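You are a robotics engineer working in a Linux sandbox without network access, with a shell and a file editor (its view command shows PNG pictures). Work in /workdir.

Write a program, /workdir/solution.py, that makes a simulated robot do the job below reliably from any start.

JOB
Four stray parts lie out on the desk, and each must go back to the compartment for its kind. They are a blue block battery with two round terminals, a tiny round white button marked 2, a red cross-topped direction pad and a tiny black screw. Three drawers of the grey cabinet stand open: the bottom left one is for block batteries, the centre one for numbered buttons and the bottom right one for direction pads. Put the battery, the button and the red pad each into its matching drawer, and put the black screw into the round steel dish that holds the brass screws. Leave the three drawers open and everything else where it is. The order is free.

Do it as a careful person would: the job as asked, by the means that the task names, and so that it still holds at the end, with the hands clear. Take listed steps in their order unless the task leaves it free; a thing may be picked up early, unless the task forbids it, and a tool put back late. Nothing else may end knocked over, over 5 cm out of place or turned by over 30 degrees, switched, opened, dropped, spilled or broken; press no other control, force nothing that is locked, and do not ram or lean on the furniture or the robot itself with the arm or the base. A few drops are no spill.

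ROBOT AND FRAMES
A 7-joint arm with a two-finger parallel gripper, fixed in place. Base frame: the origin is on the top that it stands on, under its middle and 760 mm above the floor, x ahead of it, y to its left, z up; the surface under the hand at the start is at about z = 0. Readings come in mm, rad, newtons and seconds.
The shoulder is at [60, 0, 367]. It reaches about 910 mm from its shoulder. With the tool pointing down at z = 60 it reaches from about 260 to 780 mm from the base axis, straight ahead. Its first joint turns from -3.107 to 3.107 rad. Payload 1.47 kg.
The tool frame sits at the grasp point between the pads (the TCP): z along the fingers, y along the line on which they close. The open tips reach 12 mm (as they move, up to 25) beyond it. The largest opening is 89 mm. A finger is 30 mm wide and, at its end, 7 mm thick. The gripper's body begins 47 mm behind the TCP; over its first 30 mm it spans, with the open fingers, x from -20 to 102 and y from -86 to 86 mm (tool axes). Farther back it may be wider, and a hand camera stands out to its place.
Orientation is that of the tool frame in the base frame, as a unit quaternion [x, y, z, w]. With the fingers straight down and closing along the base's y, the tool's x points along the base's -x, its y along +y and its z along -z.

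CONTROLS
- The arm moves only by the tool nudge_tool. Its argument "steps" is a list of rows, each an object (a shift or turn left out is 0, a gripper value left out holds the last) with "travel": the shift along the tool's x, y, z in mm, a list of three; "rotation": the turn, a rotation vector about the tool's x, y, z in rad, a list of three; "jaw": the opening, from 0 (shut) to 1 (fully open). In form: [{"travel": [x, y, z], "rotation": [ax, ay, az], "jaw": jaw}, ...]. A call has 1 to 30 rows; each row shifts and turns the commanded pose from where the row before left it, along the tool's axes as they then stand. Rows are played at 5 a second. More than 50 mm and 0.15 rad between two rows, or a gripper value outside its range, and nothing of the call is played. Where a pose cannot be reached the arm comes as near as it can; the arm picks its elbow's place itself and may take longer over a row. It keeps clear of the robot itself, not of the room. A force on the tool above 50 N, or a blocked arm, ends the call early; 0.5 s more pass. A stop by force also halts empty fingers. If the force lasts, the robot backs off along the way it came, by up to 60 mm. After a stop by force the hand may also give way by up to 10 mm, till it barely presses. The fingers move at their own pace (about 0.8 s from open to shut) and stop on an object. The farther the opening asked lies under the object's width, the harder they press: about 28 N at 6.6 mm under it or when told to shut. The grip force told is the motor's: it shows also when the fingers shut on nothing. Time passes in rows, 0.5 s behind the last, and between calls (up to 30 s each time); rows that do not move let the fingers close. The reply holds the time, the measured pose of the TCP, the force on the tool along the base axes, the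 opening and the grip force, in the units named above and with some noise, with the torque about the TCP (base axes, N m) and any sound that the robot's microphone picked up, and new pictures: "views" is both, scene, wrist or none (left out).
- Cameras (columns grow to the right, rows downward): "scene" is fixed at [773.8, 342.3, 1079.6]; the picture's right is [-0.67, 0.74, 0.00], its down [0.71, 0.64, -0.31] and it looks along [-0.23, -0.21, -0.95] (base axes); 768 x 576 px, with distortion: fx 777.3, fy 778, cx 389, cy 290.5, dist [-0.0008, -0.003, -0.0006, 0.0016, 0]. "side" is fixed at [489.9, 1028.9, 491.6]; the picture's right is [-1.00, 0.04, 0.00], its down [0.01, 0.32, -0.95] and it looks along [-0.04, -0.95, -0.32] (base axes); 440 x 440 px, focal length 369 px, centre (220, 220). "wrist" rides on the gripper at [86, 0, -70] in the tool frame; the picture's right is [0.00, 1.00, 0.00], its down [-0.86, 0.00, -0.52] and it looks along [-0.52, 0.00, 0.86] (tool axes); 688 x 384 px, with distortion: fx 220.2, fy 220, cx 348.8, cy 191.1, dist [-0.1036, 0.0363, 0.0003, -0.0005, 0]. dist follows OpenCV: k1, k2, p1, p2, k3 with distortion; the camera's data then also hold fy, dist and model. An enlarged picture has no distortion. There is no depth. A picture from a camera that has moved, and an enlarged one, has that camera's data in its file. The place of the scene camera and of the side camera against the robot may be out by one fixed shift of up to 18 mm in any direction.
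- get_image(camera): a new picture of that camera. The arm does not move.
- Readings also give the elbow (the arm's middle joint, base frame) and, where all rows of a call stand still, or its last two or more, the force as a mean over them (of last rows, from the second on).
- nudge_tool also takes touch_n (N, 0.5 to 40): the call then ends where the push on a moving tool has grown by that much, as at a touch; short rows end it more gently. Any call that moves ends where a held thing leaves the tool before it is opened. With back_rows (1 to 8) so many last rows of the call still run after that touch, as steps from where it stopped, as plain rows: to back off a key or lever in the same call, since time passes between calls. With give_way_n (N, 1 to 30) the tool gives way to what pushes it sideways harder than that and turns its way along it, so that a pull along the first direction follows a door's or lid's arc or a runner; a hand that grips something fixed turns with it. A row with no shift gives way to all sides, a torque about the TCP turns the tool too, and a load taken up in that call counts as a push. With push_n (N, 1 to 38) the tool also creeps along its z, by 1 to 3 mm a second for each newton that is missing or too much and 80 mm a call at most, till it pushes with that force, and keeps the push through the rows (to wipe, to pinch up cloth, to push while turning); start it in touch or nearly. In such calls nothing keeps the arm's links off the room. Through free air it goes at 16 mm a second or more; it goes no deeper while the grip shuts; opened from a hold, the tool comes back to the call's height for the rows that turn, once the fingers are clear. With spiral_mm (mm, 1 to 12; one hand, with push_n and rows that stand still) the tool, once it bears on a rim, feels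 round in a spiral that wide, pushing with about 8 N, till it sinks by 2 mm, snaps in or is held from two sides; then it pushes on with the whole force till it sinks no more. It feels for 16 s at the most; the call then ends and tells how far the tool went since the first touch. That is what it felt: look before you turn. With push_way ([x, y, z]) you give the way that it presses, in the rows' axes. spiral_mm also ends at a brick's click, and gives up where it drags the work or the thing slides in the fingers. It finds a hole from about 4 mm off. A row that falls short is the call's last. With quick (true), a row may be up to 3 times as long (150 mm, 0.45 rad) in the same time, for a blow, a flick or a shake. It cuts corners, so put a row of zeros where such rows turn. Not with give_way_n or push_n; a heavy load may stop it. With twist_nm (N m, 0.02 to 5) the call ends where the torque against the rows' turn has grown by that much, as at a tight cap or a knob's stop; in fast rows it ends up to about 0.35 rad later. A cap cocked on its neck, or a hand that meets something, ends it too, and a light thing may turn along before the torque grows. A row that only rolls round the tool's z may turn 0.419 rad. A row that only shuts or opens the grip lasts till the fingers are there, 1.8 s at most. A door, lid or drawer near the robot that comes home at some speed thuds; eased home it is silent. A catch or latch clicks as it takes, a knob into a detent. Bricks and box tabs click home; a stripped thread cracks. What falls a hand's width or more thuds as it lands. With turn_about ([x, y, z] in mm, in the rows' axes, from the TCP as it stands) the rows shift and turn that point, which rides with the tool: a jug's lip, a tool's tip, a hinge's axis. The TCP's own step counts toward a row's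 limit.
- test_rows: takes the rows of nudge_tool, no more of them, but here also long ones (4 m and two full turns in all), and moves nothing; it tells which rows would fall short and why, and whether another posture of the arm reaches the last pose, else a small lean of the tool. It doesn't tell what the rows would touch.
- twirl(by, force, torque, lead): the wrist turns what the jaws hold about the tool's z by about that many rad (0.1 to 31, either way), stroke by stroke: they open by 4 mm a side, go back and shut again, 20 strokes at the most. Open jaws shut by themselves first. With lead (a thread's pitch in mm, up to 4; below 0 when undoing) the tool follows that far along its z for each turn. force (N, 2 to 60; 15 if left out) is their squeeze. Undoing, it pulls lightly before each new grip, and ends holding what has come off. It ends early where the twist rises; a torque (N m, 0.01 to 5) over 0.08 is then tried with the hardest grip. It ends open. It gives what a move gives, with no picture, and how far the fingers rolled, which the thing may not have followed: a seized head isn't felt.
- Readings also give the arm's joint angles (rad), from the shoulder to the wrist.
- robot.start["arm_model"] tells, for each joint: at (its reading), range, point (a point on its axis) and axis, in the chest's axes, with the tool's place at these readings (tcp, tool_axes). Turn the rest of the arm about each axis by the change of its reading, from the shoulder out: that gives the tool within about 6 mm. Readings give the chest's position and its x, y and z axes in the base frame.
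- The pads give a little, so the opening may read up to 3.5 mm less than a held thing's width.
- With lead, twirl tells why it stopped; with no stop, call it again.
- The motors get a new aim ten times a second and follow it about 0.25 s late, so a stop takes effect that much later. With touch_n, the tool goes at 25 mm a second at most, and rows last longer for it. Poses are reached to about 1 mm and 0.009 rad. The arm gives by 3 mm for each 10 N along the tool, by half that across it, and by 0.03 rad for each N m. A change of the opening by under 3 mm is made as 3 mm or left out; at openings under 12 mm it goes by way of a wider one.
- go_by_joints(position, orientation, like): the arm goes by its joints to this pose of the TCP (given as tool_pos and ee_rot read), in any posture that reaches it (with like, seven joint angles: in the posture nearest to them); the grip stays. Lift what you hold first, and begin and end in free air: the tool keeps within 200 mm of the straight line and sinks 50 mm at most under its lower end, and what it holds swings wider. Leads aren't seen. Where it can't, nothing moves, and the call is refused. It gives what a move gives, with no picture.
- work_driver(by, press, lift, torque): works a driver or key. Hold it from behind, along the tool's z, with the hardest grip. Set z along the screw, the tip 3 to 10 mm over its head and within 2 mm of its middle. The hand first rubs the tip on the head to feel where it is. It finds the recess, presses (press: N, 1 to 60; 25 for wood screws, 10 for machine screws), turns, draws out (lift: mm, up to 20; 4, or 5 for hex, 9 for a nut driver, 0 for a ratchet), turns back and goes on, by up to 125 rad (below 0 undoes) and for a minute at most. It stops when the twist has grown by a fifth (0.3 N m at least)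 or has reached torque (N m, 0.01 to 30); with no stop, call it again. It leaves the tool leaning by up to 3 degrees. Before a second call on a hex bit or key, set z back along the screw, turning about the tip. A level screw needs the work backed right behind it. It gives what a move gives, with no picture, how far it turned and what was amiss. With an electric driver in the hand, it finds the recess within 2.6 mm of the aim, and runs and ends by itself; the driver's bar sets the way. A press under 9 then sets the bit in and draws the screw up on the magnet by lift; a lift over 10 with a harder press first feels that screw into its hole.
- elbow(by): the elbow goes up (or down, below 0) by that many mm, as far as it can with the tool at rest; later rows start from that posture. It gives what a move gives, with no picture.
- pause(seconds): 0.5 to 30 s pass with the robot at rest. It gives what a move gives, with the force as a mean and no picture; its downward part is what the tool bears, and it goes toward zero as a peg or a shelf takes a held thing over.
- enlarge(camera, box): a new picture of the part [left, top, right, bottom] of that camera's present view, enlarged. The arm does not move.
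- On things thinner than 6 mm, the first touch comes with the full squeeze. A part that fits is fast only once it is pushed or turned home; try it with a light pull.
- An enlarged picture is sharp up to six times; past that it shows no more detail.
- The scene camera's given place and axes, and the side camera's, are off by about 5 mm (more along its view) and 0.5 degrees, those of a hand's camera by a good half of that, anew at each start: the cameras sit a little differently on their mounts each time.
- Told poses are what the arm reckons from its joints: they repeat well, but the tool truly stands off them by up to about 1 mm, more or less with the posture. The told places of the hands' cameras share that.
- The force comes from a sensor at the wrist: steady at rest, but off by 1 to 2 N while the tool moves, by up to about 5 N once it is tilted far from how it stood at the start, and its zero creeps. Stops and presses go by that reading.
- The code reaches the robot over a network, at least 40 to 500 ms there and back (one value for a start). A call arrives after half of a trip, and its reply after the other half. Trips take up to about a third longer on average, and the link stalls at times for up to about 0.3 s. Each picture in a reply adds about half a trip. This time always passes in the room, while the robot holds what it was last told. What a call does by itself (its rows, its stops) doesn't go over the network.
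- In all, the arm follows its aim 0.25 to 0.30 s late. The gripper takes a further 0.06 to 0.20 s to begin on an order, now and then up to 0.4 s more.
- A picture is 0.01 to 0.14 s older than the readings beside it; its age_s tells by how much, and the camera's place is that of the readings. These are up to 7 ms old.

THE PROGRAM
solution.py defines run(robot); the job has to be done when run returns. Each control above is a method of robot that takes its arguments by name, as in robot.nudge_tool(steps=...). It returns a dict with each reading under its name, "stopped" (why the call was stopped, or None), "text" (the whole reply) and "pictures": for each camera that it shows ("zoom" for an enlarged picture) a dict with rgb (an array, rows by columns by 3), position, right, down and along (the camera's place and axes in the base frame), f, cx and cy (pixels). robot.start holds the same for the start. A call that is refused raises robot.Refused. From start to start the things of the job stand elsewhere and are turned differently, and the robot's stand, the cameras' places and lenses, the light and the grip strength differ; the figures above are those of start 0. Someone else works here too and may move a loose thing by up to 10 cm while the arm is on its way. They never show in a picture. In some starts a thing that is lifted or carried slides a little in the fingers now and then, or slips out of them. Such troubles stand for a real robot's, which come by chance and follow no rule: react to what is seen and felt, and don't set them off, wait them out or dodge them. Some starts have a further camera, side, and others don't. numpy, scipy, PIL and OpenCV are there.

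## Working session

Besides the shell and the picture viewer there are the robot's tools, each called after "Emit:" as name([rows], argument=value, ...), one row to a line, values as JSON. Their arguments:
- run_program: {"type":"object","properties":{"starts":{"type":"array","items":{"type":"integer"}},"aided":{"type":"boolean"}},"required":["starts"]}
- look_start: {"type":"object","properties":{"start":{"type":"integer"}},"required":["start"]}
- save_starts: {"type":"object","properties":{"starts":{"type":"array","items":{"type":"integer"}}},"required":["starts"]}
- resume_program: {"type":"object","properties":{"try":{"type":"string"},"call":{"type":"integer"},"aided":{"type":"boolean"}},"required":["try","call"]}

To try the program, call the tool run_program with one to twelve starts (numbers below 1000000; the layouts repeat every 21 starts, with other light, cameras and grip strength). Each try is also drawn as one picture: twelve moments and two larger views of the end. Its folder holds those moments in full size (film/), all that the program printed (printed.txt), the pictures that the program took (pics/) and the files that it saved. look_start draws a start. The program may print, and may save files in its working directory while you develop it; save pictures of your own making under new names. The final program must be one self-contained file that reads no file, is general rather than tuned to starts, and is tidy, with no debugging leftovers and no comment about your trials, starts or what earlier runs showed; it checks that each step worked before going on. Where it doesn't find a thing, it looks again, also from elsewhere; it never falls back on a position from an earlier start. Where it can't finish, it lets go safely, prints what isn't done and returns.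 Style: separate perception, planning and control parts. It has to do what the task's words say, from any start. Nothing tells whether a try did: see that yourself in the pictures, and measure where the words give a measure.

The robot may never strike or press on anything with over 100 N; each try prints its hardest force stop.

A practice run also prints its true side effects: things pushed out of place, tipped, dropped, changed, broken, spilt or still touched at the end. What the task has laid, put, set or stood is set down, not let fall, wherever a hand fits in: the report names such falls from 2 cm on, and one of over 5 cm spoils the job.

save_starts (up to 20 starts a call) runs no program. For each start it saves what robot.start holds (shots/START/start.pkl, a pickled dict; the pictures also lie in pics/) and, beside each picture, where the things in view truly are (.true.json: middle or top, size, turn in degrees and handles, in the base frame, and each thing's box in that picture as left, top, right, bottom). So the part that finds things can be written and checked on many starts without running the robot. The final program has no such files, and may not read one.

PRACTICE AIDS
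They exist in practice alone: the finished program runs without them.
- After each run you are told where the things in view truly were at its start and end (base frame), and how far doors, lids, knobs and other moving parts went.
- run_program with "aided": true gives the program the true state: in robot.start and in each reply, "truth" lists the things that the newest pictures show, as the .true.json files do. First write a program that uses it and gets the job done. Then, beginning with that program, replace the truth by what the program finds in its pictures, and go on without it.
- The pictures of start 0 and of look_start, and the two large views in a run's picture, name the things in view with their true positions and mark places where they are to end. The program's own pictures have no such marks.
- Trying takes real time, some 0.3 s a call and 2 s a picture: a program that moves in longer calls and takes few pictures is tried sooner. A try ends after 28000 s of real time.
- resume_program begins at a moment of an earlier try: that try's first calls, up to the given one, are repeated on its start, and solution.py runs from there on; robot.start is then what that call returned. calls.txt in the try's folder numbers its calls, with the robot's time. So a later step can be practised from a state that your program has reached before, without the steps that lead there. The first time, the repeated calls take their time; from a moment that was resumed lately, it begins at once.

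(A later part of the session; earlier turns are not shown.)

```bash
cd /workdir && cat src/e_job.py
```

```text
# ======================================================================================================
# The job
# ======================================================================================================

# Patches of the desk to look over, as (x, y) in the cabinet's frame: where work goes on, then all around.
NEAR_PATCHES = [(390, -70), (180, -70), (170, 170), (170, 410), (390, 410), (390, 170)]
FAR_PATCHES = [(380, 640), (150, 640), (0, 330), (280, 290), (280, 50), (540, 50), (290, -200), (60, -270)]
PATCH_HALF = (125.0, 140.0)
ATTEMPTS = 6
STEEP_TILT = 0.6
# How far a drawer is slid in to get at a part beside it, and from where on it is pulled out again.
DEEPEST_PUSH, AJAR = 108.0, 15.0
# How high over the dish the hand stops to see that it is still there, and how hard the tips bear on the desk.
DISH_HEADROOM, DESK_PRELOAD = 50.0, 2.0


def square(centre, half, height=0.0):
    """Corners and middle of a level square, optionally also at a height above it."""
    offsets = np.r_[CORNER_SIGNS * [half, half, 0.5] + [0, 0, 0.5], [[0, 0, 0]]]
    return np.unique(centre + offsets * [1, 1, height], axis=0)


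class Job:
    def __init__(self, robot):
        self.hand, self.arm = Hand(robot), ArmModel(robot.start)
        self.first_views = [View(picture) for picture in robot.start["pictures"].values()]
        self.cabinet = self.white = self.desk = None
        self.cabinet_views, self.calibrated = [], False
        self.sightings = {kind: [] for kind in PART_SIZE}
        self.dish_sightings = []
        self.last_seen = {}
        self.left = list(PART_SIZE)

    # ---- Getting about -------------------------------------------------------------------------------

    def room(self, target=None, without=(), hollow=None):
        """The room as it is known now; the part `target` and the discs `without` do not count as obstacles."""
        others = [self.sightings[kind][0] for kind in self.left
                  if self.sightings[kind] and (target is None or kind != target.kind)]
        if target is not None:
            without = [*without, (target.centre, target.radius + 5 + target.size[2] / 6)]
        return Room(self.arm, self.cabinet, (self.desk.clutter(others, without),), hollow)

    def go_to_any(self, goals, room):
        """Go to the first of some stances that the arm can get to, and tell whether there was one."""
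        for goal in goals[:5]:
            for route in islice(plan_routes(room, self.hand.stance, goal, self.hand.opening), 3):
                if self.hand.can_follow(route.stances):
                    self.hand.follow(route.stances)
                    return True
        return False

    def travel(self, goals, room):
        """Go to one of some stances, starting anew from the plain posture if the arm cannot get there."""
        if not self.hand.is_contorted:
            with suppress(FellShort):
                if self.go_to_any(goals, room):
                    return
        self.straighten()
        if not self.go_to_any(goals, room):
            raise Trouble("no clear way leads there")

    def straighten(self):
        """Bring the arm into its plain posture. That swings the hand, so it is done high over the open desk."""
        hand, shoulder = self.hand, self.arm.shoulder * [1, 1, 0]
        towards = self.cabinet.to_base([290, 0, 0]) - shoulder
        bearing = np.arctan2(towards[1], towards[0])
        home = np.r_[shoulder + 380 * heading(bearing) + 390 * UP, bearing, 0.0, 0.0]
        azimuths = (hand.stance[3], *(bearing + np.array([0.0, 1.3, -1.3])))
        with suppress(FellShort):
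            self.go_to_any([np.r_[home[:3], azimuth, 0.0, 0.0] for azimuth in azimuths], self.room())
        if np.linalg.norm(hand.stance[:3] - home[:3]) > 60:
            with suppress(FellShort):
                self.rise()
            for position in (np.r_[hand.stance[:2], home[2]], home[:3]):
                with suppress(FellShort):
                    hand.move(np.r_[position, hand.stance[3:]])
        hand.jump(home, [bearing, -0.4, 0.0, 2.1, 0.0, 1.4, 0.0])

    def line_up(self, stance):
        """Take on a steep tilt high up and from the plain posture, where the wrist bends the right way for it."""
        if abs(stance[5]) > STEEP_TILT:
            self.straighten()
            path = self.hand.aligned([np.r_[self.hand.stance[:3], stance[3], 0.0, tilt] for tilt in (0.0, stance[5])])
            if self.hand.can_follow(path):
                self.hand.follow([self.hand.stance, *path])

    def rise(self):
        """Get out of any tight place, to where the fingers may open."""
        ways, _ = escapes(self.room(), self.hand.stance, self.hand.opening, None, EMPTY_MARGINS + (22, 0, 0, 0))
        if len(ways):
            self.hand.follow(without_repeats(ways[0]), GENTLE)

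    def face(self, bearing):
        """Look out in a direction from close by the robot, where nothing else can stand."""
        shoulder = self.arm.shoulder * [1, 1, 0]
        offset = self.hand.stance[:3] - shoulder
        present = np.arctan2(offset[1], offset[0])
        if self.hand.stance[2] > 340 and np.hypot(*offset[:2]) > 330:
            self.hand.move(np.r_[shoulder + 310 * heading(present) + self.hand.stance[2] * UP, self.hand.stance[3:]])
        for angle in np.linspace(present, bearing, int(abs(bearing - present) / 1.0) + 2)[1:]:
            stance = np.r_[shoulder + 385 * heading(angle) + 310 * UP, angle + np.pi + 0.4, 0.0, -0.55]
            self.hand.jump(stance, [angle, -0.7, 0.0, 2.3, 0.0, 0.6, 2.7])

    # ---- Finding things ------------------------------------------------------------------------------

    def look(self, targets):
        view = self.hand.look(targets)
        self.desk.add(view)
        return view

    def look_at(self, targets, eye, leeway=40.0, hollow=None, frame=None):
        """Bring the camera to where it sees the targets from near `eye`, and take a picture of them or of `frame`."""
        room = self.room(hollow=hollow)
        self.travel(plan_looks(room, self.hand.lens, self.hand.stance, targets, eye, self.hand.opening, leeway), room)
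        return self.look(targets if frame is None else frame)

    def find_cabinet(self):
        """Turn to where the first pictures suggest the cabinet is, and on round until it shows."""
        guess, _ = guess_cabinet(self.first_views, cell=6.0)
        likely = np.arctan2(guess.origin[1], guess.origin[0])
        bearings = np.clip(wrap(likely + np.array([0.0, 0.9, -0.9, 1.8, -1.8, 2.7, -2.7, 0.45, -0.45])), -2.7, 2.7)
        for bearing in [bearings[0], *sorted(bearings[1:], key=abs)]:
            self.face(bearing)
            guess, _ = guess_cabinet([self.hand.look()], cell=5.0)
            view = self.hand.look(guess.to_base(box_corners(box((-45, 95), (-190, 190), (0, 200)))))
            guess, labels = guess_cabinet([view], guess.origin, 320.0, 2.0, guess.yaw + np.radians(np.arange(-9, 10)))
            cabinet, edges = fit_cabinet([view], guess, (9.0, 6.0, 4.0, 3.0))
            if labels > 3.0 and edges > 0.5:
                self.cabinet, self.white = cabinet, measure_white(view, cabinet)
                self.desk = DeskMap(cabinet, self.white)
                return
        raise Trouble("the cabinet was not found")

    def calibrate(self):
        """Measure how the camera sits on the hand, once its fingers show against a bright ground."""
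        if not self.calibrated:
            error, share = measure_mount_error([self.hand.look_at_fingers()])
            if share > 0.8:
                self.hand.mount_error[:], self.calibrated = error, True

    def refit_cabinet(self, view):
        cabinet, edges = fit_cabinet([*self.cabinet_views, view], self.cabinet)
        if edges < 0.35:
            raise Trouble("the open drawers do not show where they were expected")
        self.cabinet = cabinet
        self.cabinet_views = [*self.cabinet_views[-8:], view]

    def note_sightings(self, view, near):
        """Keep, the likeliest first, whatever in a picture may be one of the stray parts or the dish."""
        for kind in self.left:
            known = sorted(find_parts(view, kind, self.white, self.cabinet, near) + self.sightings[kind],
                           key=lambda part: -part.quality)
            self.sightings[kind] = [part for rank, part in enumerate(known)
                                    if all(np.linalg.norm(part.centre - other.centre) > 20 for other in known[:rank])]
        if "screw" in self.left:
            self.dish_sightings = sorted(find_dishes(view, self.cabinet, near, 450.0) + self.dish_sightings,
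                                         key=lambda sighting: -sighting[0])

    def look_over(self, patch, height):
        corners = self.cabinet.to_base(np.r_[patch, 0.0] + np.unique(CORNER_SIGNS * [*PATCH_HALF, 0], axis=0))
        middle = corners.mean(0)
        view = self.look_at(np.r_[corners, [middle]], middle + height * UP, 70.0)
        self.calibrate()
        self.note_sightings(view, middle)
        return view

    def front_view(self):
        """A low view of the drawers, which also shows the nook under the centre one."""
        targets = self.cabinet.to_base([(75, y, z) for y in (-175, 175) for z in (0, 80)]
                                       + [(75, 0, 155), (-20, 0, 0), (-20, 0, 45), (140, 0, 0)])
        return self.look_at(targets, self.cabinet.to_base([300, 0, 175]))

    def survey(self, patches, height):
        """Look over patches of the desk and into the nook, yielding each picture."""
        for patch in patches:
            try:
                if patch == "nook":
                    view = self.front_view()
                    self.note_sightings(view, self.cabinet.to_base([50, 0, 0]))
                else:
                    view = self.look_over(patch, height)
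            except Trouble as trouble:
                print(f"could not look everywhere: {trouble}")
            else:
                yield view

    def searches(self, name):
        """Look for a thing in ever more places, giving the caller a turn before and after each picture."""
        yield
        patches = NEAR_PATCHES + ["nook"] + FAR_PATCHES
        if name in self.last_seen:
            x, y, _ = self.cabinet.to_local(self.last_seen[name])
            patches[:6] = sorted(NEAR_PATCHES, key=lambda patch: np.hypot(patch[0] - x, patch[1] - y))
            patches[:0] = [(max(x, 150), y)] + ["nook"] * bool(x < 220 and abs(y) < 200)
        yield from self.survey(patches, 330.0)

    def best_match(self, view, expected, place, least_quality=0.5):
        """The likeliest part of the expected kind in a picture; what lies in the dish is not a stray."""
        for part in find_parts(view, expected.kind, self.white, self.cabinet, expected.centre):
            in_dish = place.name == "dish" and np.linalg.norm((part.centre - place.centre)[:2]) < DISH_RADIUS
            if part.quality > least_quality and not in_dish:
                return part
        return None

    def inspect(self, sighting, place):
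        """Look closely at a sighting, or around it if nothing lies there; gives the part or None."""
        for _ in range(2):
            foot, eye = sighting.centre * [1, 1, 0], sighting.centre + 190 * UP
            if self.cabinet.overhangs(foot):
                eye = self.cabinet.to_base([230, self.cabinet.to_local(foot)[1] / 2, 150])
            frame = square(foot, 25 + 1.5 * sighting.radius, sighting.size[2])
            view = self.look_at(square(foot, sighting.radius, sighting.size[2]), eye, frame=frame)
            found = self.best_match(view, sighting, place)
            if found is not None:
                return found
            sighting = self.best_match(self.look(square(foot, 125.0)), sighting, place, 0.6)
            if sighting is None:
                break
        return None

    def locate(self, kind, place):
        """The stray part of a kind, freshly measured from close by."""
        refuted = []
        for _ in self.searches(kind):
            while self.sightings[kind]:
                sighting = self.sightings[kind][0]
                if all(np.linalg.norm(sighting.centre - spot) > 12 for spot in refuted):
                    refuted.append(sighting.centre)
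                    self.last_seen.setdefault(kind, sighting.centre)
                    try:
                        part = self.inspect(sighting, place)
                    except Trouble as trouble:
                        print(f"could not look everywhere: {trouble}")
                        part = None
                    if part is not None:
                        self.sightings[kind][0], self.last_seen[kind] = part, part.centre
                        return part
                self.sightings[kind].pop(0)
        raise Trouble("it was not found")

    def note_push(self, view, drawer):
        push = measure_push(view, self.cabinet, drawer)
        self.cabinet = self.cabinet.with_push(drawer, push if push > AJAR / 2 else 0.0)

    def look_into(self, drawer):
        """Look into a drawer from above and note how far it stands open; gives the picture and what it frames."""
        low, high = self.cabinet.with_push(drawer, 0.0).inside(drawer)
        corners = box_corners(np.array([low + [20, 8, 0], high - [8, 8, 0]]))
        targets = self.cabinet.to_base(corners[corners[:, 2] < low[2] + 1])
        eye = self.cabinet.to_base([30, (low[1] + high[1]) / 2, low[2] + 250])
        frame = self.cabinet.to_base(box_corners(np.array([low - [0, 12, 0], high + [26, 12, 0]])))
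        view = self.look_at(targets, eye, hollow=drawer, frame=frame)
        self.note_push(view, drawer)
        return view, frame

    def examine_drawer(self, kind):
        """Look into a part's drawer; gives it as a place."""
        view, frame = self.look_into(DRAWER_OF[kind])
        self.refit_cabinet(view)
        return drawer_place(view, self.cabinet, kind, self.hand.stance, frame)

    def inspect_dish(self, guess):
        """Look closely at what may be the dish with the brass screws, or around it; gives it as a place or None."""
        for _ in range(2):
            frame = square(guess, DISH_RADIUS + 22)
            view = self.look_at(square(guess, DISH_FLOOR_RADIUS - 4), guess + 210 * UP, frame=frame)
            quality, centre = measure_dish(view, self.cabinet, guess, 25.0)
            if quality > 0.5 and np.linalg.norm(centre - guess) < 20 and brass_area(view, self.white, centre) > 12:
                self.dish_sightings.insert(0, (np.inf, centre))
                return dish_place(view, centre, self.hand.stance, frame)
            nearby = find_dishes(self.look(square(guess, 160.0)), self.cabinet, guess, 220.0)
            if not nearby:
                break
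            guess = nearby[0][1]
        return None

    def examine_dish(self):
        """Find the dish and look into it; gives it as a place."""
        refuted = []
        for _ in self.searches("dish"):
            while self.dish_sightings:
                _, guess = self.dish_sightings.pop(0)
                if all(np.linalg.norm(guess - spot) > 25 for spot in refuted):
                    refuted.append(guess)
                    self.last_seen.setdefault("dish", guess)
                    try:
                        place = self.inspect_dish(guess)
                    except Trouble as trouble:
                        print(f"could not look everywhere: {trouble}")
                        place = None
                    if place is not None:
                        return place
        raise Trouble("the dish was not found")

    # ---- Handling parts ------------------------------------------------------------------------------

    def plan_carries(self, release, place):
        """Routes that take a part from where it lies to its release; into the dish they lead straight down."""
        grasp, headroom = release.grasp, DISH_HEADROOM * (place.name == "dish")
        room = self.room(grasp.part, [(place.centre, DISH_RADIUS + 12)] if headroom else [], place.drawer)
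        room = replace(room, clutter=(*room.clutter, place.contents))
        routes = plan_routes(room, grasp.stance, shifted(release.stance, headroom * UP), grasp.release_opening, grasp.load)
        return [route.with_descent(headroom) if headroom else route for route in islice(routes, 2)]

    def plan_transfer(self, part, place):
        """A release, the route to hover over its grasp and the route that carries the part; None if out of reach."""
        if self.hand.is_contorted:
            self.straighten()
        room, grasps = self.room(), plan_grasps(self.room(part), part, self.hand.stance)
        for release in plan_releases(room, place, grasps)[:8]:
            grasp, carries = release.grasp, self.plan_carries(release, place)
            if carries:
                self.line_up(grasp.stance)
                approaches = plan_routes(room, self.hand.stance, grasp.hover, grasp.opening)
                for approach, carry in product(islice(approaches, 2), carries):
                    if self.hand.can_follow(approach.stances, carry.stances):
                        return release, approach, carry
        return None

    def look_again(self, part, place):
        """From the hover: the part as it lies now, or None if it has gone."""
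        view = self.look(square(part.centre * [1, 1, 0], 18 + 1.5 * part.radius, part.size[2]))
        if view.sees(part.corners(), self.cabinet).mean() < 0.6:
            return part
        return self.best_match(view, part, place, 0.3)

    def close_in(self, grasp, shift):
        """From the hover, feel the way down to a part and grip it; a screw is taken with the tips on the desk."""
        hand, on_desk = self.hand, TIP_HEIGHT[grasp.part.kind] == 0
        goal = hand.aligned(shifted(grasp.stance, shift))[0]
        hover, along = hand.stance, attitude(goal)[:, 2]
        try:
            if hand.move(shifted(goal, -7 * along), CAUTIOUS, touch=4.0):
                raise Trouble("the fingers met something on the way down")
            touched = hand.move(shifted(goal, 3.0 * on_desk * along), CREEPING, touch=2.5)
            if (touched and hand.stance[2] > goal[2] + 2.5) or (on_desk and not touched):
                raise Trouble("the fingers did not get down beside it")
            if on_desk:
                hand.move(shifted(hand.stance, -DESK_PRELOAD * UP), CREEPING)
            hand.grip(grasp.width if grasp.square else min(grasp.part.size), grasp.width)
        except Trouble:
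            if hand.grip_force > 5:
                hand.open(grasp.opening)
            hand.move(hover, GENTLE)
            raise

    def carry(self, release, route, place):
        """Take the held part along a route and set it down; if that fails, bring it back to where it lay."""
        hand, grasp = self.hand, release.grasp
        way_out, way_in = np.split(hand.aligned(route.stances), [len(route.way_out)])
        way_out[:, :3] += hand.stance[:3] - way_out[0, :3]
        trail = [hand.stance]
        try:
            for goal in (*way_out[1:], way_in[0]):
                hand.move(goal, GENTLE)
                trail.append(goal)
            if place.name == "dish" and not self.dish_in_place(place):
                raise Trouble("the dish has been moved")
            self.lower(release, way_in, trail)
        except Dropped:
            raise
        except Trouble:
            self.set_back(grasp, trail)
            raise
        hand.open(grasp.release_opening)
        for goal in trail[:len(way_out) - 1:-1]:
            hand.move(goal, GENTLE)

    def lower(self, release, way_in, trail):
        """Feel along the way in and on down as far as the hand fits, adding the stances passed to `trail`."""
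        hand, end = self.hand, way_in[-1]
        for goal in way_in[1:]:
            if hand.move(goal, CAUTIOUS, touch=3.5):
                aside, above = np.linalg.norm((hand.stance - end)[:2]), hand.stance[2] - end[2]
                if aside > 8 or release.drop + above > LONGEST_DROP:
                    raise Trouble("the hand met something on the way in")
                return
            trail.append(goal)
        touched = hand.move(shifted(end, -release.sink * UP), CREEPING, touch=2.5)
        if touched and hand.stance[2] > end[2] - release.height + 4:
            hand.move(shifted(hand.stance, 2.0 * UP), CREEPING)

    def set_back(self, grasp, trail):
        """Go back along a trail and let go where it began."""
        hand = self.hand
        for goal in trail[:0:-1]:
            hand.move(goal, GENTLE)
        hand.move(trail[0], CAUTIOUS, touch=3.0)
        hand.open(grasp.opening)
        hand.move(shifted(hand.stance, -HOVER * attitude(hand.stance)[:, 2]), GENTLE)

    def dish_in_place(self, place):
        view = self.look(square(place.centre, DISH_RADIUS + 22))
        quality, centre = measure_dish(view, self.cabinet, place.centre, 20.0)
        return quality > 0.42 and np.linalg.norm((centre - place.centre)[:2]) < 9

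    def transfer(self, kind, place):
        """Find a part and take it to a place; tells whether a way was found to do so."""
        seen = None
        for _ in range(4):
            part = self.sightings[kind][0] = seen or self.locate(kind, place)
            plan = self.plan_transfer(part, place)
            if plan is None:
                return False
            release, approach, route = plan
            self.hand.open(release.grasp.opening)
            self.hand.follow(approach.stances)
            seen = self.look_again(part, place)
            if seen is not None and seen.lies_like(part):
                break
            self.free_hand()
        else:
            raise Trouble("it never lay where it had just been seen")
        self.close_in(release.grasp, (seen.centre - part.centre) / 2)
        self.desk.forget(part)
        try:
            self.carry(release, route, place)
            centre = release.grasp.load.posed(release.stance)[0]
        except Dropped as trouble:
            print(f"{kind}: {trouble}")
            centre = release.grasp.load.posed(self.hand.stance)[0]
        self.last_seen[kind], self.sightings[kind] = centre, []
        if place.name == "desk":
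            self.sightings[kind] = [replace(part, centre=np.r_[centre[:2], part.centre[2]])]
        self.free_hand()
        return True

    def free_hand(self):
        """Lower whatever is still held until it touches, get out into the open and spread the fingers."""
        hand = self.hand
        if hand.held_width is not None:
            opening, hand.held_width = hand.opening + 8, None
            hand.move(np.r_[hand.stance[:2], 20.0, hand.stance[3:]], CAUTIOUS, touch=3.0)
            hand.open(opening)
        if hand.opening < MAX_OPENING - 5:
            self.rise()
            hand.open(MAX_OPENING)

    def has_arrived(self, kind, place):
        """Look into a place again from the same stance, for something that was not there before."""
        self.travel([place.snapshot.stance], self.room(hollow=place.drawer))
        view = self.look(place.snapshot.frame)
        if place.drawer is not None:
            self.note_push(view, place.drawer)
        return newcomer_area(place, view) > 0.25 * PART_SIZE[kind][0] * PART_SIZE[kind][1]

    # ---- A part under the centre drawer --------------------------------------------------------------

    def slide_drawer(self, drawer, pushed_in):
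        """Slide a drawer by its handle until it is pushed in so far, and look where it ended."""
        hand, outward, before = self.hand, self.cabinet.outward, self.cabinet.pushed_in.get(drawer, 0.0)
        self.free_hand()
        room = self.room()
        goals = [shifted(grip, HANDLE_APPROACH * outward) for grip in plan_handle_grips(room, drawer, pushed_in)]
        if goals:
            self.line_up(goals[0])
        if not self.go_to_any(goals, room):
            raise Trouble("no clear way leads to a drawer's handle")
        try:
            hand.move(shifted(hand.stance, -HANDLE_APPROACH * outward), CAUTIOUS, touch=3.0)
            hand.grip(2 * HANDLE_HALF, 2 * HANDLE_HALF, give_way_n=4.0)
            hand.move(shifted(hand.stance, (before - pushed_in) * outward), CAUTIOUS, give_way_n=6.0)
        except Trouble as trouble:
            print(f"drawer: {trouble}")
        hand.open(MAX_OPENING)
        hand.move(shifted(hand.stance, (HANDLE_APPROACH + max(pushed_in - before, 0.0)) * outward), GENTLE)
        self.cabinet = self.cabinet.with_push(drawer, min(before, pushed_in))
        self.look_into(drawer)

    def drawers_ajar(self):
        """The drawers that should stand open but are slid in, the lower ones first."""
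        return sorted((drawer for drawer, push in self.cabinet.pushed_in.items() if push > AJAR),
                      key=lambda drawer: drawer[1])

    def reopen_drawers(self):
        for drawer in self.drawers_ajar():
            for _ in range(3):
                if drawer in self.drawers_ajar():
                    try:
                        self.slide_drawer(drawer, 0.0)
                    except Trouble as trouble:
                        print(f"drawer: {trouble}")

    def bring_into_the_open(self, kind):
        """Move a part that is hard to get at onto the bare desk, sliding drawers out of the way if need be."""
        part = self.sightings[kind][0]
        place = open_place(self.room(part).clutter[0], self.cabinet)
        if self.transfer(kind, place) or not self.cabinet.overhangs(part.centre):
            return
        neighbour = (1 if self.cabinet.to_local(part.centre)[1] > 0 else -1, 0)
        try:
            for drawer in (CENTRE_DRAWER, neighbour):
                self.slide_drawer(drawer, DEEPEST_PUSH)
                if self.transfer(kind, place):
                    return
        finally:
            self.reopen_drawers()

    # ---- The whole job -------------------------------------------------------------------------------

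    def put_away(self, kind):
        """One attempt at a part; tells whether it now lies in its place."""
        place = self.examine_drawer(kind) if kind in DRAWER_OF else self.examine_dish()
        if place.drawer in self.drawers_ajar():
            raise Trouble("its drawer is not fully open")
        if not self.transfer(kind, place):
            print(f"{kind}: it cannot be carried straight from where it lies")
            self.bring_into_the_open(kind)
            return False
        return self.has_arrived(kind, place)

    def recover(self):
        """After a trouble: free the hand, straighten the arm and leave the drawers as they should be."""
        for step in (self.free_hand, self.straighten, self.reopen_drawers):
            with suppress(Trouble):
                step()

    def do(self):
        self.find_cabinet()
        *self.cabinet_views, last_view = self.survey(NEAR_PATCHES + ["nook"], 380.0)
        self.refit_cabinet(last_view)
        for kind in list(self.left):
            for _ in range(ATTEMPTS):
                try:
                    if self.put_away(kind):
                        self.left.remove(kind)
                        print(f"{kind}: put away")
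                        break
                except Trouble as trouble:
                    print(f"{kind}: {trouble}")
                    self.recover()
        self.reopen_drawers()


def run(robot):
    job = Job(robot)
    try:
        job.do()
    except Trouble as trouble:
        print(f"stopped: {trouble}")
    undone = job.left + ["a drawer is not fully open"] * bool(job.cabinet and job.drawers_ajar())
    print("not done: " + ", ".join(undone) if undone else "all four parts are put away")
```

```bash
cd /workdir && cat src/a_models.py && cat src/z_debug.py && cat lib.py t23.py edit.py lg.sh build.sh
```

```text
"""Put four stray parts back: battery, button and direction pad into their drawers, screw into the dish.

Sections: models (shapes of the hand, the cabinet and the parts), perception (pictures to poses),
planning (poses to collision-free motions), control (motions to robot calls) and the job itself.
Lengths are in mm and angles in rad, in the base frame unless a name says otherwise.

A "stance" is a tool pose as six numbers: x, y, z, azimuth of the tool's x, roll of the closing line
out of the level, and tilt about the closing line (roll = tilt = 0: fingers straight down).
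"""
from contextlib import suppress
from dataclasses import dataclass, field, replace
from functools import lru_cache
from itertools import islice, product

import cv2
import numpy as np
from scipy.ndimage import map_coordinates
from scipy.optimize import least_squares, minimize
from scipy.spatial.transform import Rotation

# ======================================================================================================
# Models
# ======================================================================================================

UP = np.array([0.0, 0.0, 1.0])
CORNER_SIGNS = np.array(list(product((-1.0, 1.0), repeat=3)))

MAX_OPENING = 88.9
# The edges of a finger that the hand's camera sees against the desk, as (x, out from the pad, on from the tip).
FINGER_OUTLINE = [[(13.8, 8.6, -11), (13.8, 8.6, -3.5)], [(14.7, 7, -1.5), (14.7, 2.5, -1.5)],
                  [(10, 0, -2.4), (-10, 0, -2.4)], [(-13.8, 0, -8), (-13.8, 0, -36)]]
DRAWER_PITCH, ROW_PITCH = 116.0, 77.0
DRAWER_HALF, DRAWER_WALL = 54.0, 3.0
DRAWER_FRONT, CABINET_FRONT = 75.0, -45.0
DRAWER_BOTTOM, DRAWER_FLOOR, DRAWER_RIM = 8.0, 12.0, 76.0
HANDLE_HALF, HANDLE_DEPTH, HANDLE_HEIGHT = 32.5, 16.0, 47.0
LABEL_HEIGHT = 26.0
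CABINET_HALF, CABINET_TOP = 181.0, 238.0
DISH_RADIUS, DISH_RIM, DISH_FLOOR, DISH_FLOOR_RADIUS = 49.5, 24.0, 14.5, 40.0
STAND = np.array([[[-280.0, -228.0, 68.0], [147.0, 228.0, 102.0]],
                  [[-25.0, -85.0, 0.0], [135.0, 85.0, 440.0]]])

# (column, row) of each part's drawer; columns count to the right as one faces the cabinet.
DRAWER_OF = {"battery": (-1, 0), "button": (0, 1), "pad": (1, 0)}
CENTRE_DRAWER = DRAWER_OF["button"]
# Length, width and height of each part as it normally rests; the battery's is without its terminals.
PART_SIZE = {"battery": (26.0, 17.5, 45.0), "button": (10.0, 10.0, 10.0),
             "pad": (25.0, 25.0, 8.0), "screw": (7.5, 4.0, 4.0)}
# How far over the desk the fingertips stay when they take a part; the button's flange passes under them.
TIP_HEIGHT = {"battery": 2.0, "button": 2.5, "pad": 1.0, "screw": 0.0}


class Trouble(Exception):
    """A step did not work; the message says what was noticed."""


class Dropped(Trouble):
    """The held part has left the fingers."""


class FellShort(Trouble):
    """The arm could not take on a stance from the posture that it was in."""


def unit(vector):
    return vector / np.maximum(np.linalg.norm(vector, axis=-1, keepdims=True), 1e-9)


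def wrap(angle):
    return (angle + np.pi) % (2 * np.pi) - np.pi


def heading(azimuth):
    return np.stack([np.cos(azimuth), np.sin(azimuth), np.zeros_like(azimuth)], axis=-1)


def yaw_matrix(yaw):
    return Rotation.from_rotvec([0.0, 0.0, yaw]).as_matrix()


def attitude(stance):
    """Rotation matrices of one or many stances."""
    return Rotation.from_euler("ZXY", stance[..., 3:] + [0.0, np.pi, 0.0]).as_matrix()


def to_stance(position, axes):
    return np.r_[position, np.arctan2(axes[0, 1], -axes[1, 1]), -np.arcsin(np.clip(axes[2, 1], -1, 1)),
                 np.arctan2(axes[2, 0], -axes[2, 2])]


def shifted(stance, shift):
    moved = np.array(stance, float)
    moved[..., :3] += shift
    return moved


def box(x, y, z):
    """An axis-aligned box as [lowest corner, highest corner]."""
    return np.sort(np.array([x, y, z], float).T, axis=0)


def box_corners(boxes):
    return boxes.mean(-2)[..., None, :] + CORNER_SIGNS * np.diff(boxes, axis=-2) / 2


def box_edge_points(boxes, spacing):
    points = []
    for corners in box_corners(boxes):
        for i, bit in product(range(8), (1, 2, 4)):
            if not i & bit:
                count = int(np.linalg.norm(corners[i + bit] - corners[i]) / spacing) + 2
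                points.append(np.linspace(corners[i], corners[i + bit], count))
    return np.unique(np.concatenate(points).round(1), axis=0)


def fingertip(opening):
    """How far the fingertips reach beyond the TCP: they swing on a 55 mm linkage."""
    return np.sqrt(55.0 ** 2 - (opening / 2 - 9.0) ** 2) - 29.9


def hand_boxes(opening):
    """The hand in the tool frame: fingertips, fingers, linkage, body, camera and wrist."""
    half, tip = opening / 2, fingertip(opening)
    finger = [(15.5, half, half + 7.5, 11, 0), (16, half, half + 15, 43, 8), (16, half - 2, half + 23, 50, 43),
              (16, half - 4, half + 31, 72, 50), (7.5, half + 20, half + 42, 80, 57),
              (7.5, 40, min(half + 52, 86), 95, 63)]
    boxes = [box((-x, x), (side * y0, side * y1), (tip - back, tip - front))
             for x, y0, y1, back, front in finger for side in (-1, 1)]
    boxes += [box((-26, 29), (-52, 52), (-75, -45)), box((-31, 34), (-52, 52), (-110, -75)),
              box((-39, 39), (-50, 50), (-150, -110)), box((-58, -30), (-22, 22), (-123, -82)),
              box((73, 111), (-16, 16), (-104, -67)), box((34, 75), (-6, 6), (-131, -94)),
              box((-42, 42), (-42, 42), (-295, -150))]
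    return np.array(boxes)


@dataclass
class Lens:
    """Place and axes (right, down, along) of the hand's camera in the tool frame."""
    position: np.ndarray
    axes: np.ndarray


@dataclass
class Part:
    """A loose part resting on a level surface; its length lies along yaw."""
    kind: str
    centre: np.ndarray
    yaw: float
    size: tuple
    quality: float = 1.0

    @property
    def floor(self):
        return self.centre[2] - self.size[2] / 2

    @property
    def is_round(self):
        return self.size[0] == self.size[1]

    @property
    def is_toppled(self):
        return self.size != PART_SIZE[self.kind]

    @property
    def radius(self):
        return self.size[0] / 2 if self.is_round else np.hypot(*self.size[:2]) / 2

    def lies_like(self, other):
        """Whether two measurements of a part agree well enough for one grasp to serve both."""
        turned = 0.0 if self.is_round else abs(wrap(2 * (self.yaw - other.yaw))) / 2
        return self.size == other.size and turned < 0.25 and np.linalg.norm(self.centre - other.centre) < 8.0

    def corners(self):
        return self.centre + (CORNER_SIGNS * self.size / 2) @ yaw_matrix(self.yaw).T


@dataclass
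class Cabinet:
    """The drawer cabinet. Its frame lies on the desk under the open centre drawer, x out of the front."""
    origin: np.ndarray
    yaw: float
    pushed_in: dict = field(default_factory=dict)

    @property
    def axes(self):
        return yaw_matrix(self.yaw)

    @property
    def outward(self):
        return heading(self.yaw)

    def to_base(self, local):
        return np.asarray(local, float) @ self.axes.T + self.origin

    def to_local(self, point):
        return (np.asarray(point, float) - self.origin) @ self.axes

    def with_push(self, drawer, distance):
        """The cabinet with one of its open drawers slid in so far."""
        return replace(self, pushed_in={**self.pushed_in, drawer: distance})

    def front(self, drawer):
        if drawer not in DRAWER_OF.values():
            return CABINET_FRONT
        return DRAWER_FRONT - self.pushed_in.get(drawer, 0.0)

    def overhangs(self, point):
        """Whether a place on the desk lies under the centre drawer or close before it."""
        x, y, _ = self.to_local(point)
        return x < self.front(CENTRE_DRAWER) + HANDLE_DEPTH + 15 and abs(y) < DRAWER_PITCH - DRAWER_HALF

    def inside(self, drawer):
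        """The part of an open drawer's inside that stands out of the cabinet, in the cabinet's frame."""
        y, z, half = drawer[0] * DRAWER_PITCH, drawer[1] * ROW_PITCH, DRAWER_HALF - DRAWER_WALL
        return box((CABINET_FRONT, self.front(drawer) - DRAWER_WALL), (y - half, y + half),
                   (z + DRAWER_FLOOR, z + DRAWER_RIM))

    def boxes(self, hollow=None, held=None):
        """Solid boxes in the cabinet's frame; the drawer `hollow` is given by its walls, `held` lacks its handle."""
        boxes = [box((-215, CABINET_FRONT), (-CABINET_HALF, CABINET_HALF), (0, CABINET_TOP))]
        for drawer in product((-1, 0, 1), (0, 1, 2)):
            y, z, front = drawer[0] * DRAWER_PITCH, drawer[1] * ROW_PITCH, self.front(drawer)
            width, height = (y - DRAWER_HALF, y + DRAWER_HALF), (z + DRAWER_BOTTOM, z + DRAWER_RIM)
            if drawer != held:
                boxes.append(box((front, front + HANDLE_DEPTH), (y - HANDLE_HALF, y + HANDLE_HALF),
                                 (z + HANDLE_HEIGHT - 5, z + HANDLE_HEIGHT + 4)))
            if drawer == hollow:
                boxes.append(box((front - DRAWER_WALL, front), width, height))
                boxes += [box((CABINET_FRONT, front), (edge, edge - side * DRAWER_WALL), height)
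                          for side, edge in zip((-1, 1), width)]
            elif drawer in DRAWER_OF.values():
                boxes.append(box((CABINET_FRONT, front), width, height))
        return np.array(boxes)

    @staticmethod
    def keep_out():
        """Room left to the wall with what stands along it, and to the shelf over the cabinet."""
        return np.array([box((-900, -90), (-2000, 2000), (0, 1500)), box((-900, 15), (-2000, 2000), (560, 1500))])


class ArmModel:
    """The arm's reach, from the joint axes that the robot reports."""

    def __init__(self, start):
        model = start["arm_model"]
        chest, chest_axes = np.array(start["chest position"]), np.array(start["chest axes"])
        _, self.shoulder, _, elbow, _, wrist, _ = np.array(model["point"]) @ chest_axes + chest
        self.upper_arm, self.forearm = np.linalg.norm(elbow - self.shoulder), np.linalg.norm(wrist - elbow)
        to_wrist = np.array(model["tool_axes"]) @ np.subtract(model["point"][5], model["tcp"])
        self.wrist_back, self.wrist_aside = -to_wrist[2], np.hypot(*to_wrist[:2])

    def elbow(self, wrist):
        """Where the elbow stands when it is upright over the line from the shoulder to the wrist."""
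        offset = wrist - self.shoulder
        span = np.linalg.norm(offset, axis=-1, keepdims=True)
        raised = (self.upper_arm ** 2 + span ** 2 - self.forearm ** 2) / (2 * self.upper_arm * span)
        pitch = np.arcsin(offset[..., 2:] / span) + np.arccos(np.clip(raised, -1, 1))
        return self.shoulder + self.upper_arm * (unit(offset * [1, 1, 0]) * np.cos(pitch) + UP * np.sin(pitch))

    def wrist(self, stances):
        """Where the wrist joint would be, and how far the last joint would be turned from its middle."""
        axes = attitude(stances)
        along = axes[..., 2]
        wrist = behind = stances[..., :3] - self.wrist_back * along
        for _ in range(2):
            inward = self.elbow(wrist) - behind
            aside = unit(inward - along * (inward * along).sum(-1, keepdims=True))
            wrist = behind + self.wrist_aside * aside
        return wrist, np.arccos(np.clip(-(aside * axes[..., 0]).sum(-1), -1, 1))

    def slack(self, stances):
        """How far stances lie within the arm's reach: 30 is at ease, and below zero is out of it."""
        wrist, twist = self.wrist(stances)
        offset = wrist - self.shoulder
        outer = self.upper_arm + self.forearm - 4 - np.linalg.norm(offset, axis=-1)
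        inner = (np.linalg.norm(offset[..., :2], axis=-1) - 145) / 4
        return np.min([outer, inner, 30 * (2.8 - twist)], axis=0)

# ---------------- debug harness
import pickle, time, sys, traceback
np.set_printoptions(suppress=True, precision=1, linewidth=220)
LOG = []; TRUE = []
def D(*a):
    with open('log.txt', 'a') as f: print(*a, file=f)
_look = Hand.look
def look(self, points=None):
    v = _look(self, points)
    names = [f.name for f in traceback.extract_stack()[-6:-1] if f.name not in ('look', 'look_at', 'w', 'run', '_run', 'front_view')]
    LOG.append(dict(tag=names[-1], view=dict(v.__dict__), stance=self.stance.copy(), cab=JOB.cabinet and (JOB.cabinet.origin, JOB.cabinet.yaw, JOB.cabinet.pushed_in)))
    D('LOOK', len(LOG) - 1, names[-1], 'f %.0f' % v.focal[0], 'eye', (JOB.cabinet.to_local(v.position) if JOB.cabinet else v.position).round(), np.degrees(self.stance[3:]).round())
    return v
Hand.look = look
def short(r):
    if isinstance(r, Part): return 'Part(%s %s yaw %.0f h %.0f q %.2f)' % (r.kind, r.centre[:2], np.degrees(r.yaw) % 180, r.size[2], r.quality)
    if isinstance(r, Cabinet): return 'Cab(%s %.2f)' % (r.origin[:2], np.degrees(r.yaw))
    if isinstance(r, Release): return 'Rel(b%.0f o%.0f w %.0f gtilt %.0f gcost %.0f at %s %s drop %.0f h %.0f sink %.0f cost %.0f)' % (r.grasp.purchase.bite, r.grasp.purchase.offset, r.grasp.width, np.degrees(r.grasp.stance[5]), r.grasp.cost, JOB.cabinet.to_local(r.grasp.load.posed(r.stance)[0]).round(), np.degrees(r.stance[3:] - [JOB.cabinet.yaw, 0, 0]).round(), r.drop, r.height, r.sink, r.cost)
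    if isinstance(r, Route): return 'Route(%s)' % [JOB.cabinet.to_local(s[:3]).round().astype(int).tolist() for s in r.stances]
    if isinstance(r, Place): return 'Place(%s)' % r.centre
    if isinstance(r, (list, tuple)): return '[' + ', '.join(short(x) for x in r[:4]) + ']'
    if isinstance(r, float): return '%.2f' % r
    return str(r)[:80]
def wrapit(owner, name, skip_empty=False):
    f = owner[name] if isinstance(owner, dict) else getattr(owner, name)
    def w(*a, **k):
        t = time.process_time(); r = f(*a, **k)
        if not (skip_empty and not r): D('  ', name, short(r), '%.1fs' % (time.process_time() - t))
        return r
    if isinstance(owner, dict): owner[name] = w
    else: setattr(owner, name, w)
for n in ('guess_cabinet', 'fit_cabinet', 'measure_mount_error', 'measure_push', 'measure_dish', 'brass_area', 'newcomer_area', 'measure_white'): wrapit(globals(), n)
for n in ('find_parts', 'find_dishes'): wrapit(globals(), n, True)
for n in ('plan_transfer', 'look_again', 'straighten'): wrapit(Job, n)
class Spy:
    def __init__(s, r): s.r = r; s.start = r.start; s.Refused = r.Refused
    def __getattr__(s, n):
        def call(**k):
            try: r = getattr(s.r, n)(**k)
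            except s.Refused as e: D('    REFUSED', n, e); raise
            for t in r.get('truth') or []: TRUE.append((len(LOG), t))
            s.n = s.__dict__.get('n', 0) + 1
            if n == 'test_rows':
                if r.get('would fall short'): D('    test_rows', len(k['steps']), str(r['would fall short'])[:300])
            elif n != 'enlarge':
                D('    #%d' % s.n, n[:5], len(k.get('steps', [])), k.get('touch_n', ''), (JOB.cabinet.to_local(r['tool_pos']) if JOB.cabinet else np.array(r['tool_pos'])), 'w', r['width'], 'F', np.array(r['force']), 'q', np.array(r['joint angles']), (r['stopped'] or '')[:90], r.get('sound') or '')
            return r
        return call
_run = run
_init = Job.__init__
def init(self, robot):
    global JOB
    JOB = self; _init(self, robot)
Job.__init__ = init
_print = print
def print(*a, **k):
    _print(*a, **k)
    if 'file' not in k: D('PRINT', *a)
def run(robot):
    try: _run(Spy(robot))
    except Exception: _print(traceback.format_exc()[-1500:])
    finally:
        pickle.dump(dict(log=LOG, true=TRUE, white=JOB.white, mount=JOB.hand.mount_error, cab=JOB.cabinet and (JOB.cabinet.origin, JOB.cabinet.yaw), desk=JOB.desk and JOB.desk.filled), open('L.pkl', 'wb'))
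        _print('cpu %.0f' % time.process_time())
import pickle,glob,sys,time,numpy as np,cv2
for f in('a_models','b_perception','c_planning','d_control','e_job'): exec(open(f'/workdir/src/{f}.py').read())
from mont import mont
import truth
np.set_printoptions(suppress=True,precision=2,linewidth=220)
def rundir(n):
    a,_,b=str(n).partition('.');return glob.glob('/workdir/runs/%03d_start%s'%(int(a),b or '*'))[0]
def start_of(n): return int(rundir(n).split('start')[1].split('_')[0])
def load(n):
    L=pickle.load(open(rundir(n)+'/L.pkl','rb'))
    for e in L['log']:
        v=View.__new__(View);v.__dict__.update(e['view']);e['v']=v
    L['start']=start_of(n)
    d,o,u,_=truth.layout(L['start']%21);L['truth']=d;L['tcab']=Cabinet(np.r_[o,0],np.arctan2(u[1],u[0]))
    return L
def label(im,t):
    im=np.ascontiguousarray(im).copy();cv2.putText(im,str(t),(5,22),0,0.7,(255,255,0),2);return im
if __name__=='__main__':
    L=load(sys.argv[1]);ids=[int(a) for a in sys.argv[2:]]
    mont([label(L['log'][i]['v'].rgb,f"{i} {L['log'][i]['tag']}") for i in ids],2 if len(ids)<9 else 3,'v/m.png')
import sys
src=''.join(open(f'/workdir/src/{f}.py').read() for f in('a_models','b_perception','c_planning'))
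import pickle,numpy as np,truth,time
def setup(G,n,kind,push=None):
    d,o,u,_=truth.layout(n);c=G['Cabinet'](np.r_[o,0],np.arctan2(u[1],u[0]),push or {})
    arm=G['ArmModel'](pickle.load(open('shots/13/start.pkl','rb')))
    dr=G['DRAWER_OF'][kind];low,high=c.inside(dr);centre=c.to_base(np.r_[(low+high)[:2]/2,low[2]]);half=(high-low)[:2]/2
    R=G['Raster'](centre,150,0.75);g=c.to_local(R.points(0))
    if kind=='battery': m=(abs(g[...,0]-38)<15)&(abs(g[...,1]+139)<11);top=49
    elif kind=='pad': m=np.hypot(g[...,0]-40,g[...,1]-94)<14;top=8
    else: m=np.any([np.hypot(g[...,0]-x,g[...,1]-y)<7 for x,y in((40,-22),(0,22),(0,-22))],0);top=10
    place=G['Place']('drawer',centre,c.yaw,half-10,G['Clutter'](R,[(low[2]+top,m)]),None,dr)
    size=G['PART_SIZE'][kind]
    part=G['Part'](kind,c.to_base([280,0,size[2]/2]),c.yaw+0.3,size)
    return G['Room'](arm,c),place,part
def test(name,subs,kind='battery',push=0.,layouts=(11,0,4,1,2,13,12)):
    s=src
    for a,b in subs:
        assert a in s,a
        s=s.replace(a,b)
    G={};exec(s,G);print(name)
    for n in layouts:
        room,place,part=setup(G,n,kind,push);c=room.cabinet;t=time.time()
        gs=G['plan_grasps'](room,part,np.zeros(6));rs=G['plan_releases'](room,place,gs)
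        if not rs: print('  ',n,'none');continue
        r=rs[0];rm=G['replace'](room,hollow=place.drawer,clutter=(place.contents,));mid=c.to_local(r.grasp.load.posed(r.stance)[0])
        print('  ',n,'w%.0f gt%.0f'%(r.grasp.width,np.degrees(r.grasp.stance[5])),mid.round(),np.degrees(r.stance[3:]-[c.yaw,0,0]).round(),'fall %.0f sink %.0f cost %.0f'%(r.fall,r.sink,r.cost),rm.gaps(r.stance[None],r.grasp.release_opening,r.grasp.load)[0].round(1),'%.1fs'%(time.time()-t))
if __name__=='__main__':
    test('base',[])
    B=("TIP_HEIGHT[part.kind], 19.0)","TIP_HEIGHT[part.kind], 12.0)");Ln=("lean = 0.07 if","lean = 0.6 if")
    test('bite12',[B]);test('bite12+lean',[B,Ln]);test('push',[],push=100.,layouts=(11,0,4,1))
def sub(path, pairs):
    s = open(path).read()
    for a, b in pairs:
        assert s.count(a) == 1, (path, s.count(a), a)
        s = s.replace(a, b)
    open(path, 'w').write(s)
def between(path, a, b, new):
    s = open(path).read()
    assert s.count(a) == 1, (path, s.count(a), a)
    i = s.index(a); j = s.index(b, i + len(a)) if b else len(s)
    open(path, 'w').write(s[:i] + new + s[j:])
#!/bin/bash
# lg.sh RUN [grep -v pattern]
d=$(python3 -c "
import glob,sys
a,_,b='$1'.partition('.');print(glob.glob('/workdir/runs/%03d_start%s'%(int(a),b or '*'))[0])")
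grep -v "${2:-^$}" $d/log.txt | sed -e 's/  */ /g; s/\[ /[/g' | cut -c1-${3:-220}
#!/bin/bash
cd /workdir
if [ "$1" = final ]; then python3 -c "
print('\n\n\n'.join(open('src/'+f).read().strip('\n') for f in ('a_models.py','b_perception.py','c_planning.py','d_control.py','e_job.py')))" > solution.py
else cat src/[a-e]_*.py src/z_debug.py > solution.py; fi
python3 -c "import ast;ast.parse(open('solution.py').read())"; wc -l solution.py
```

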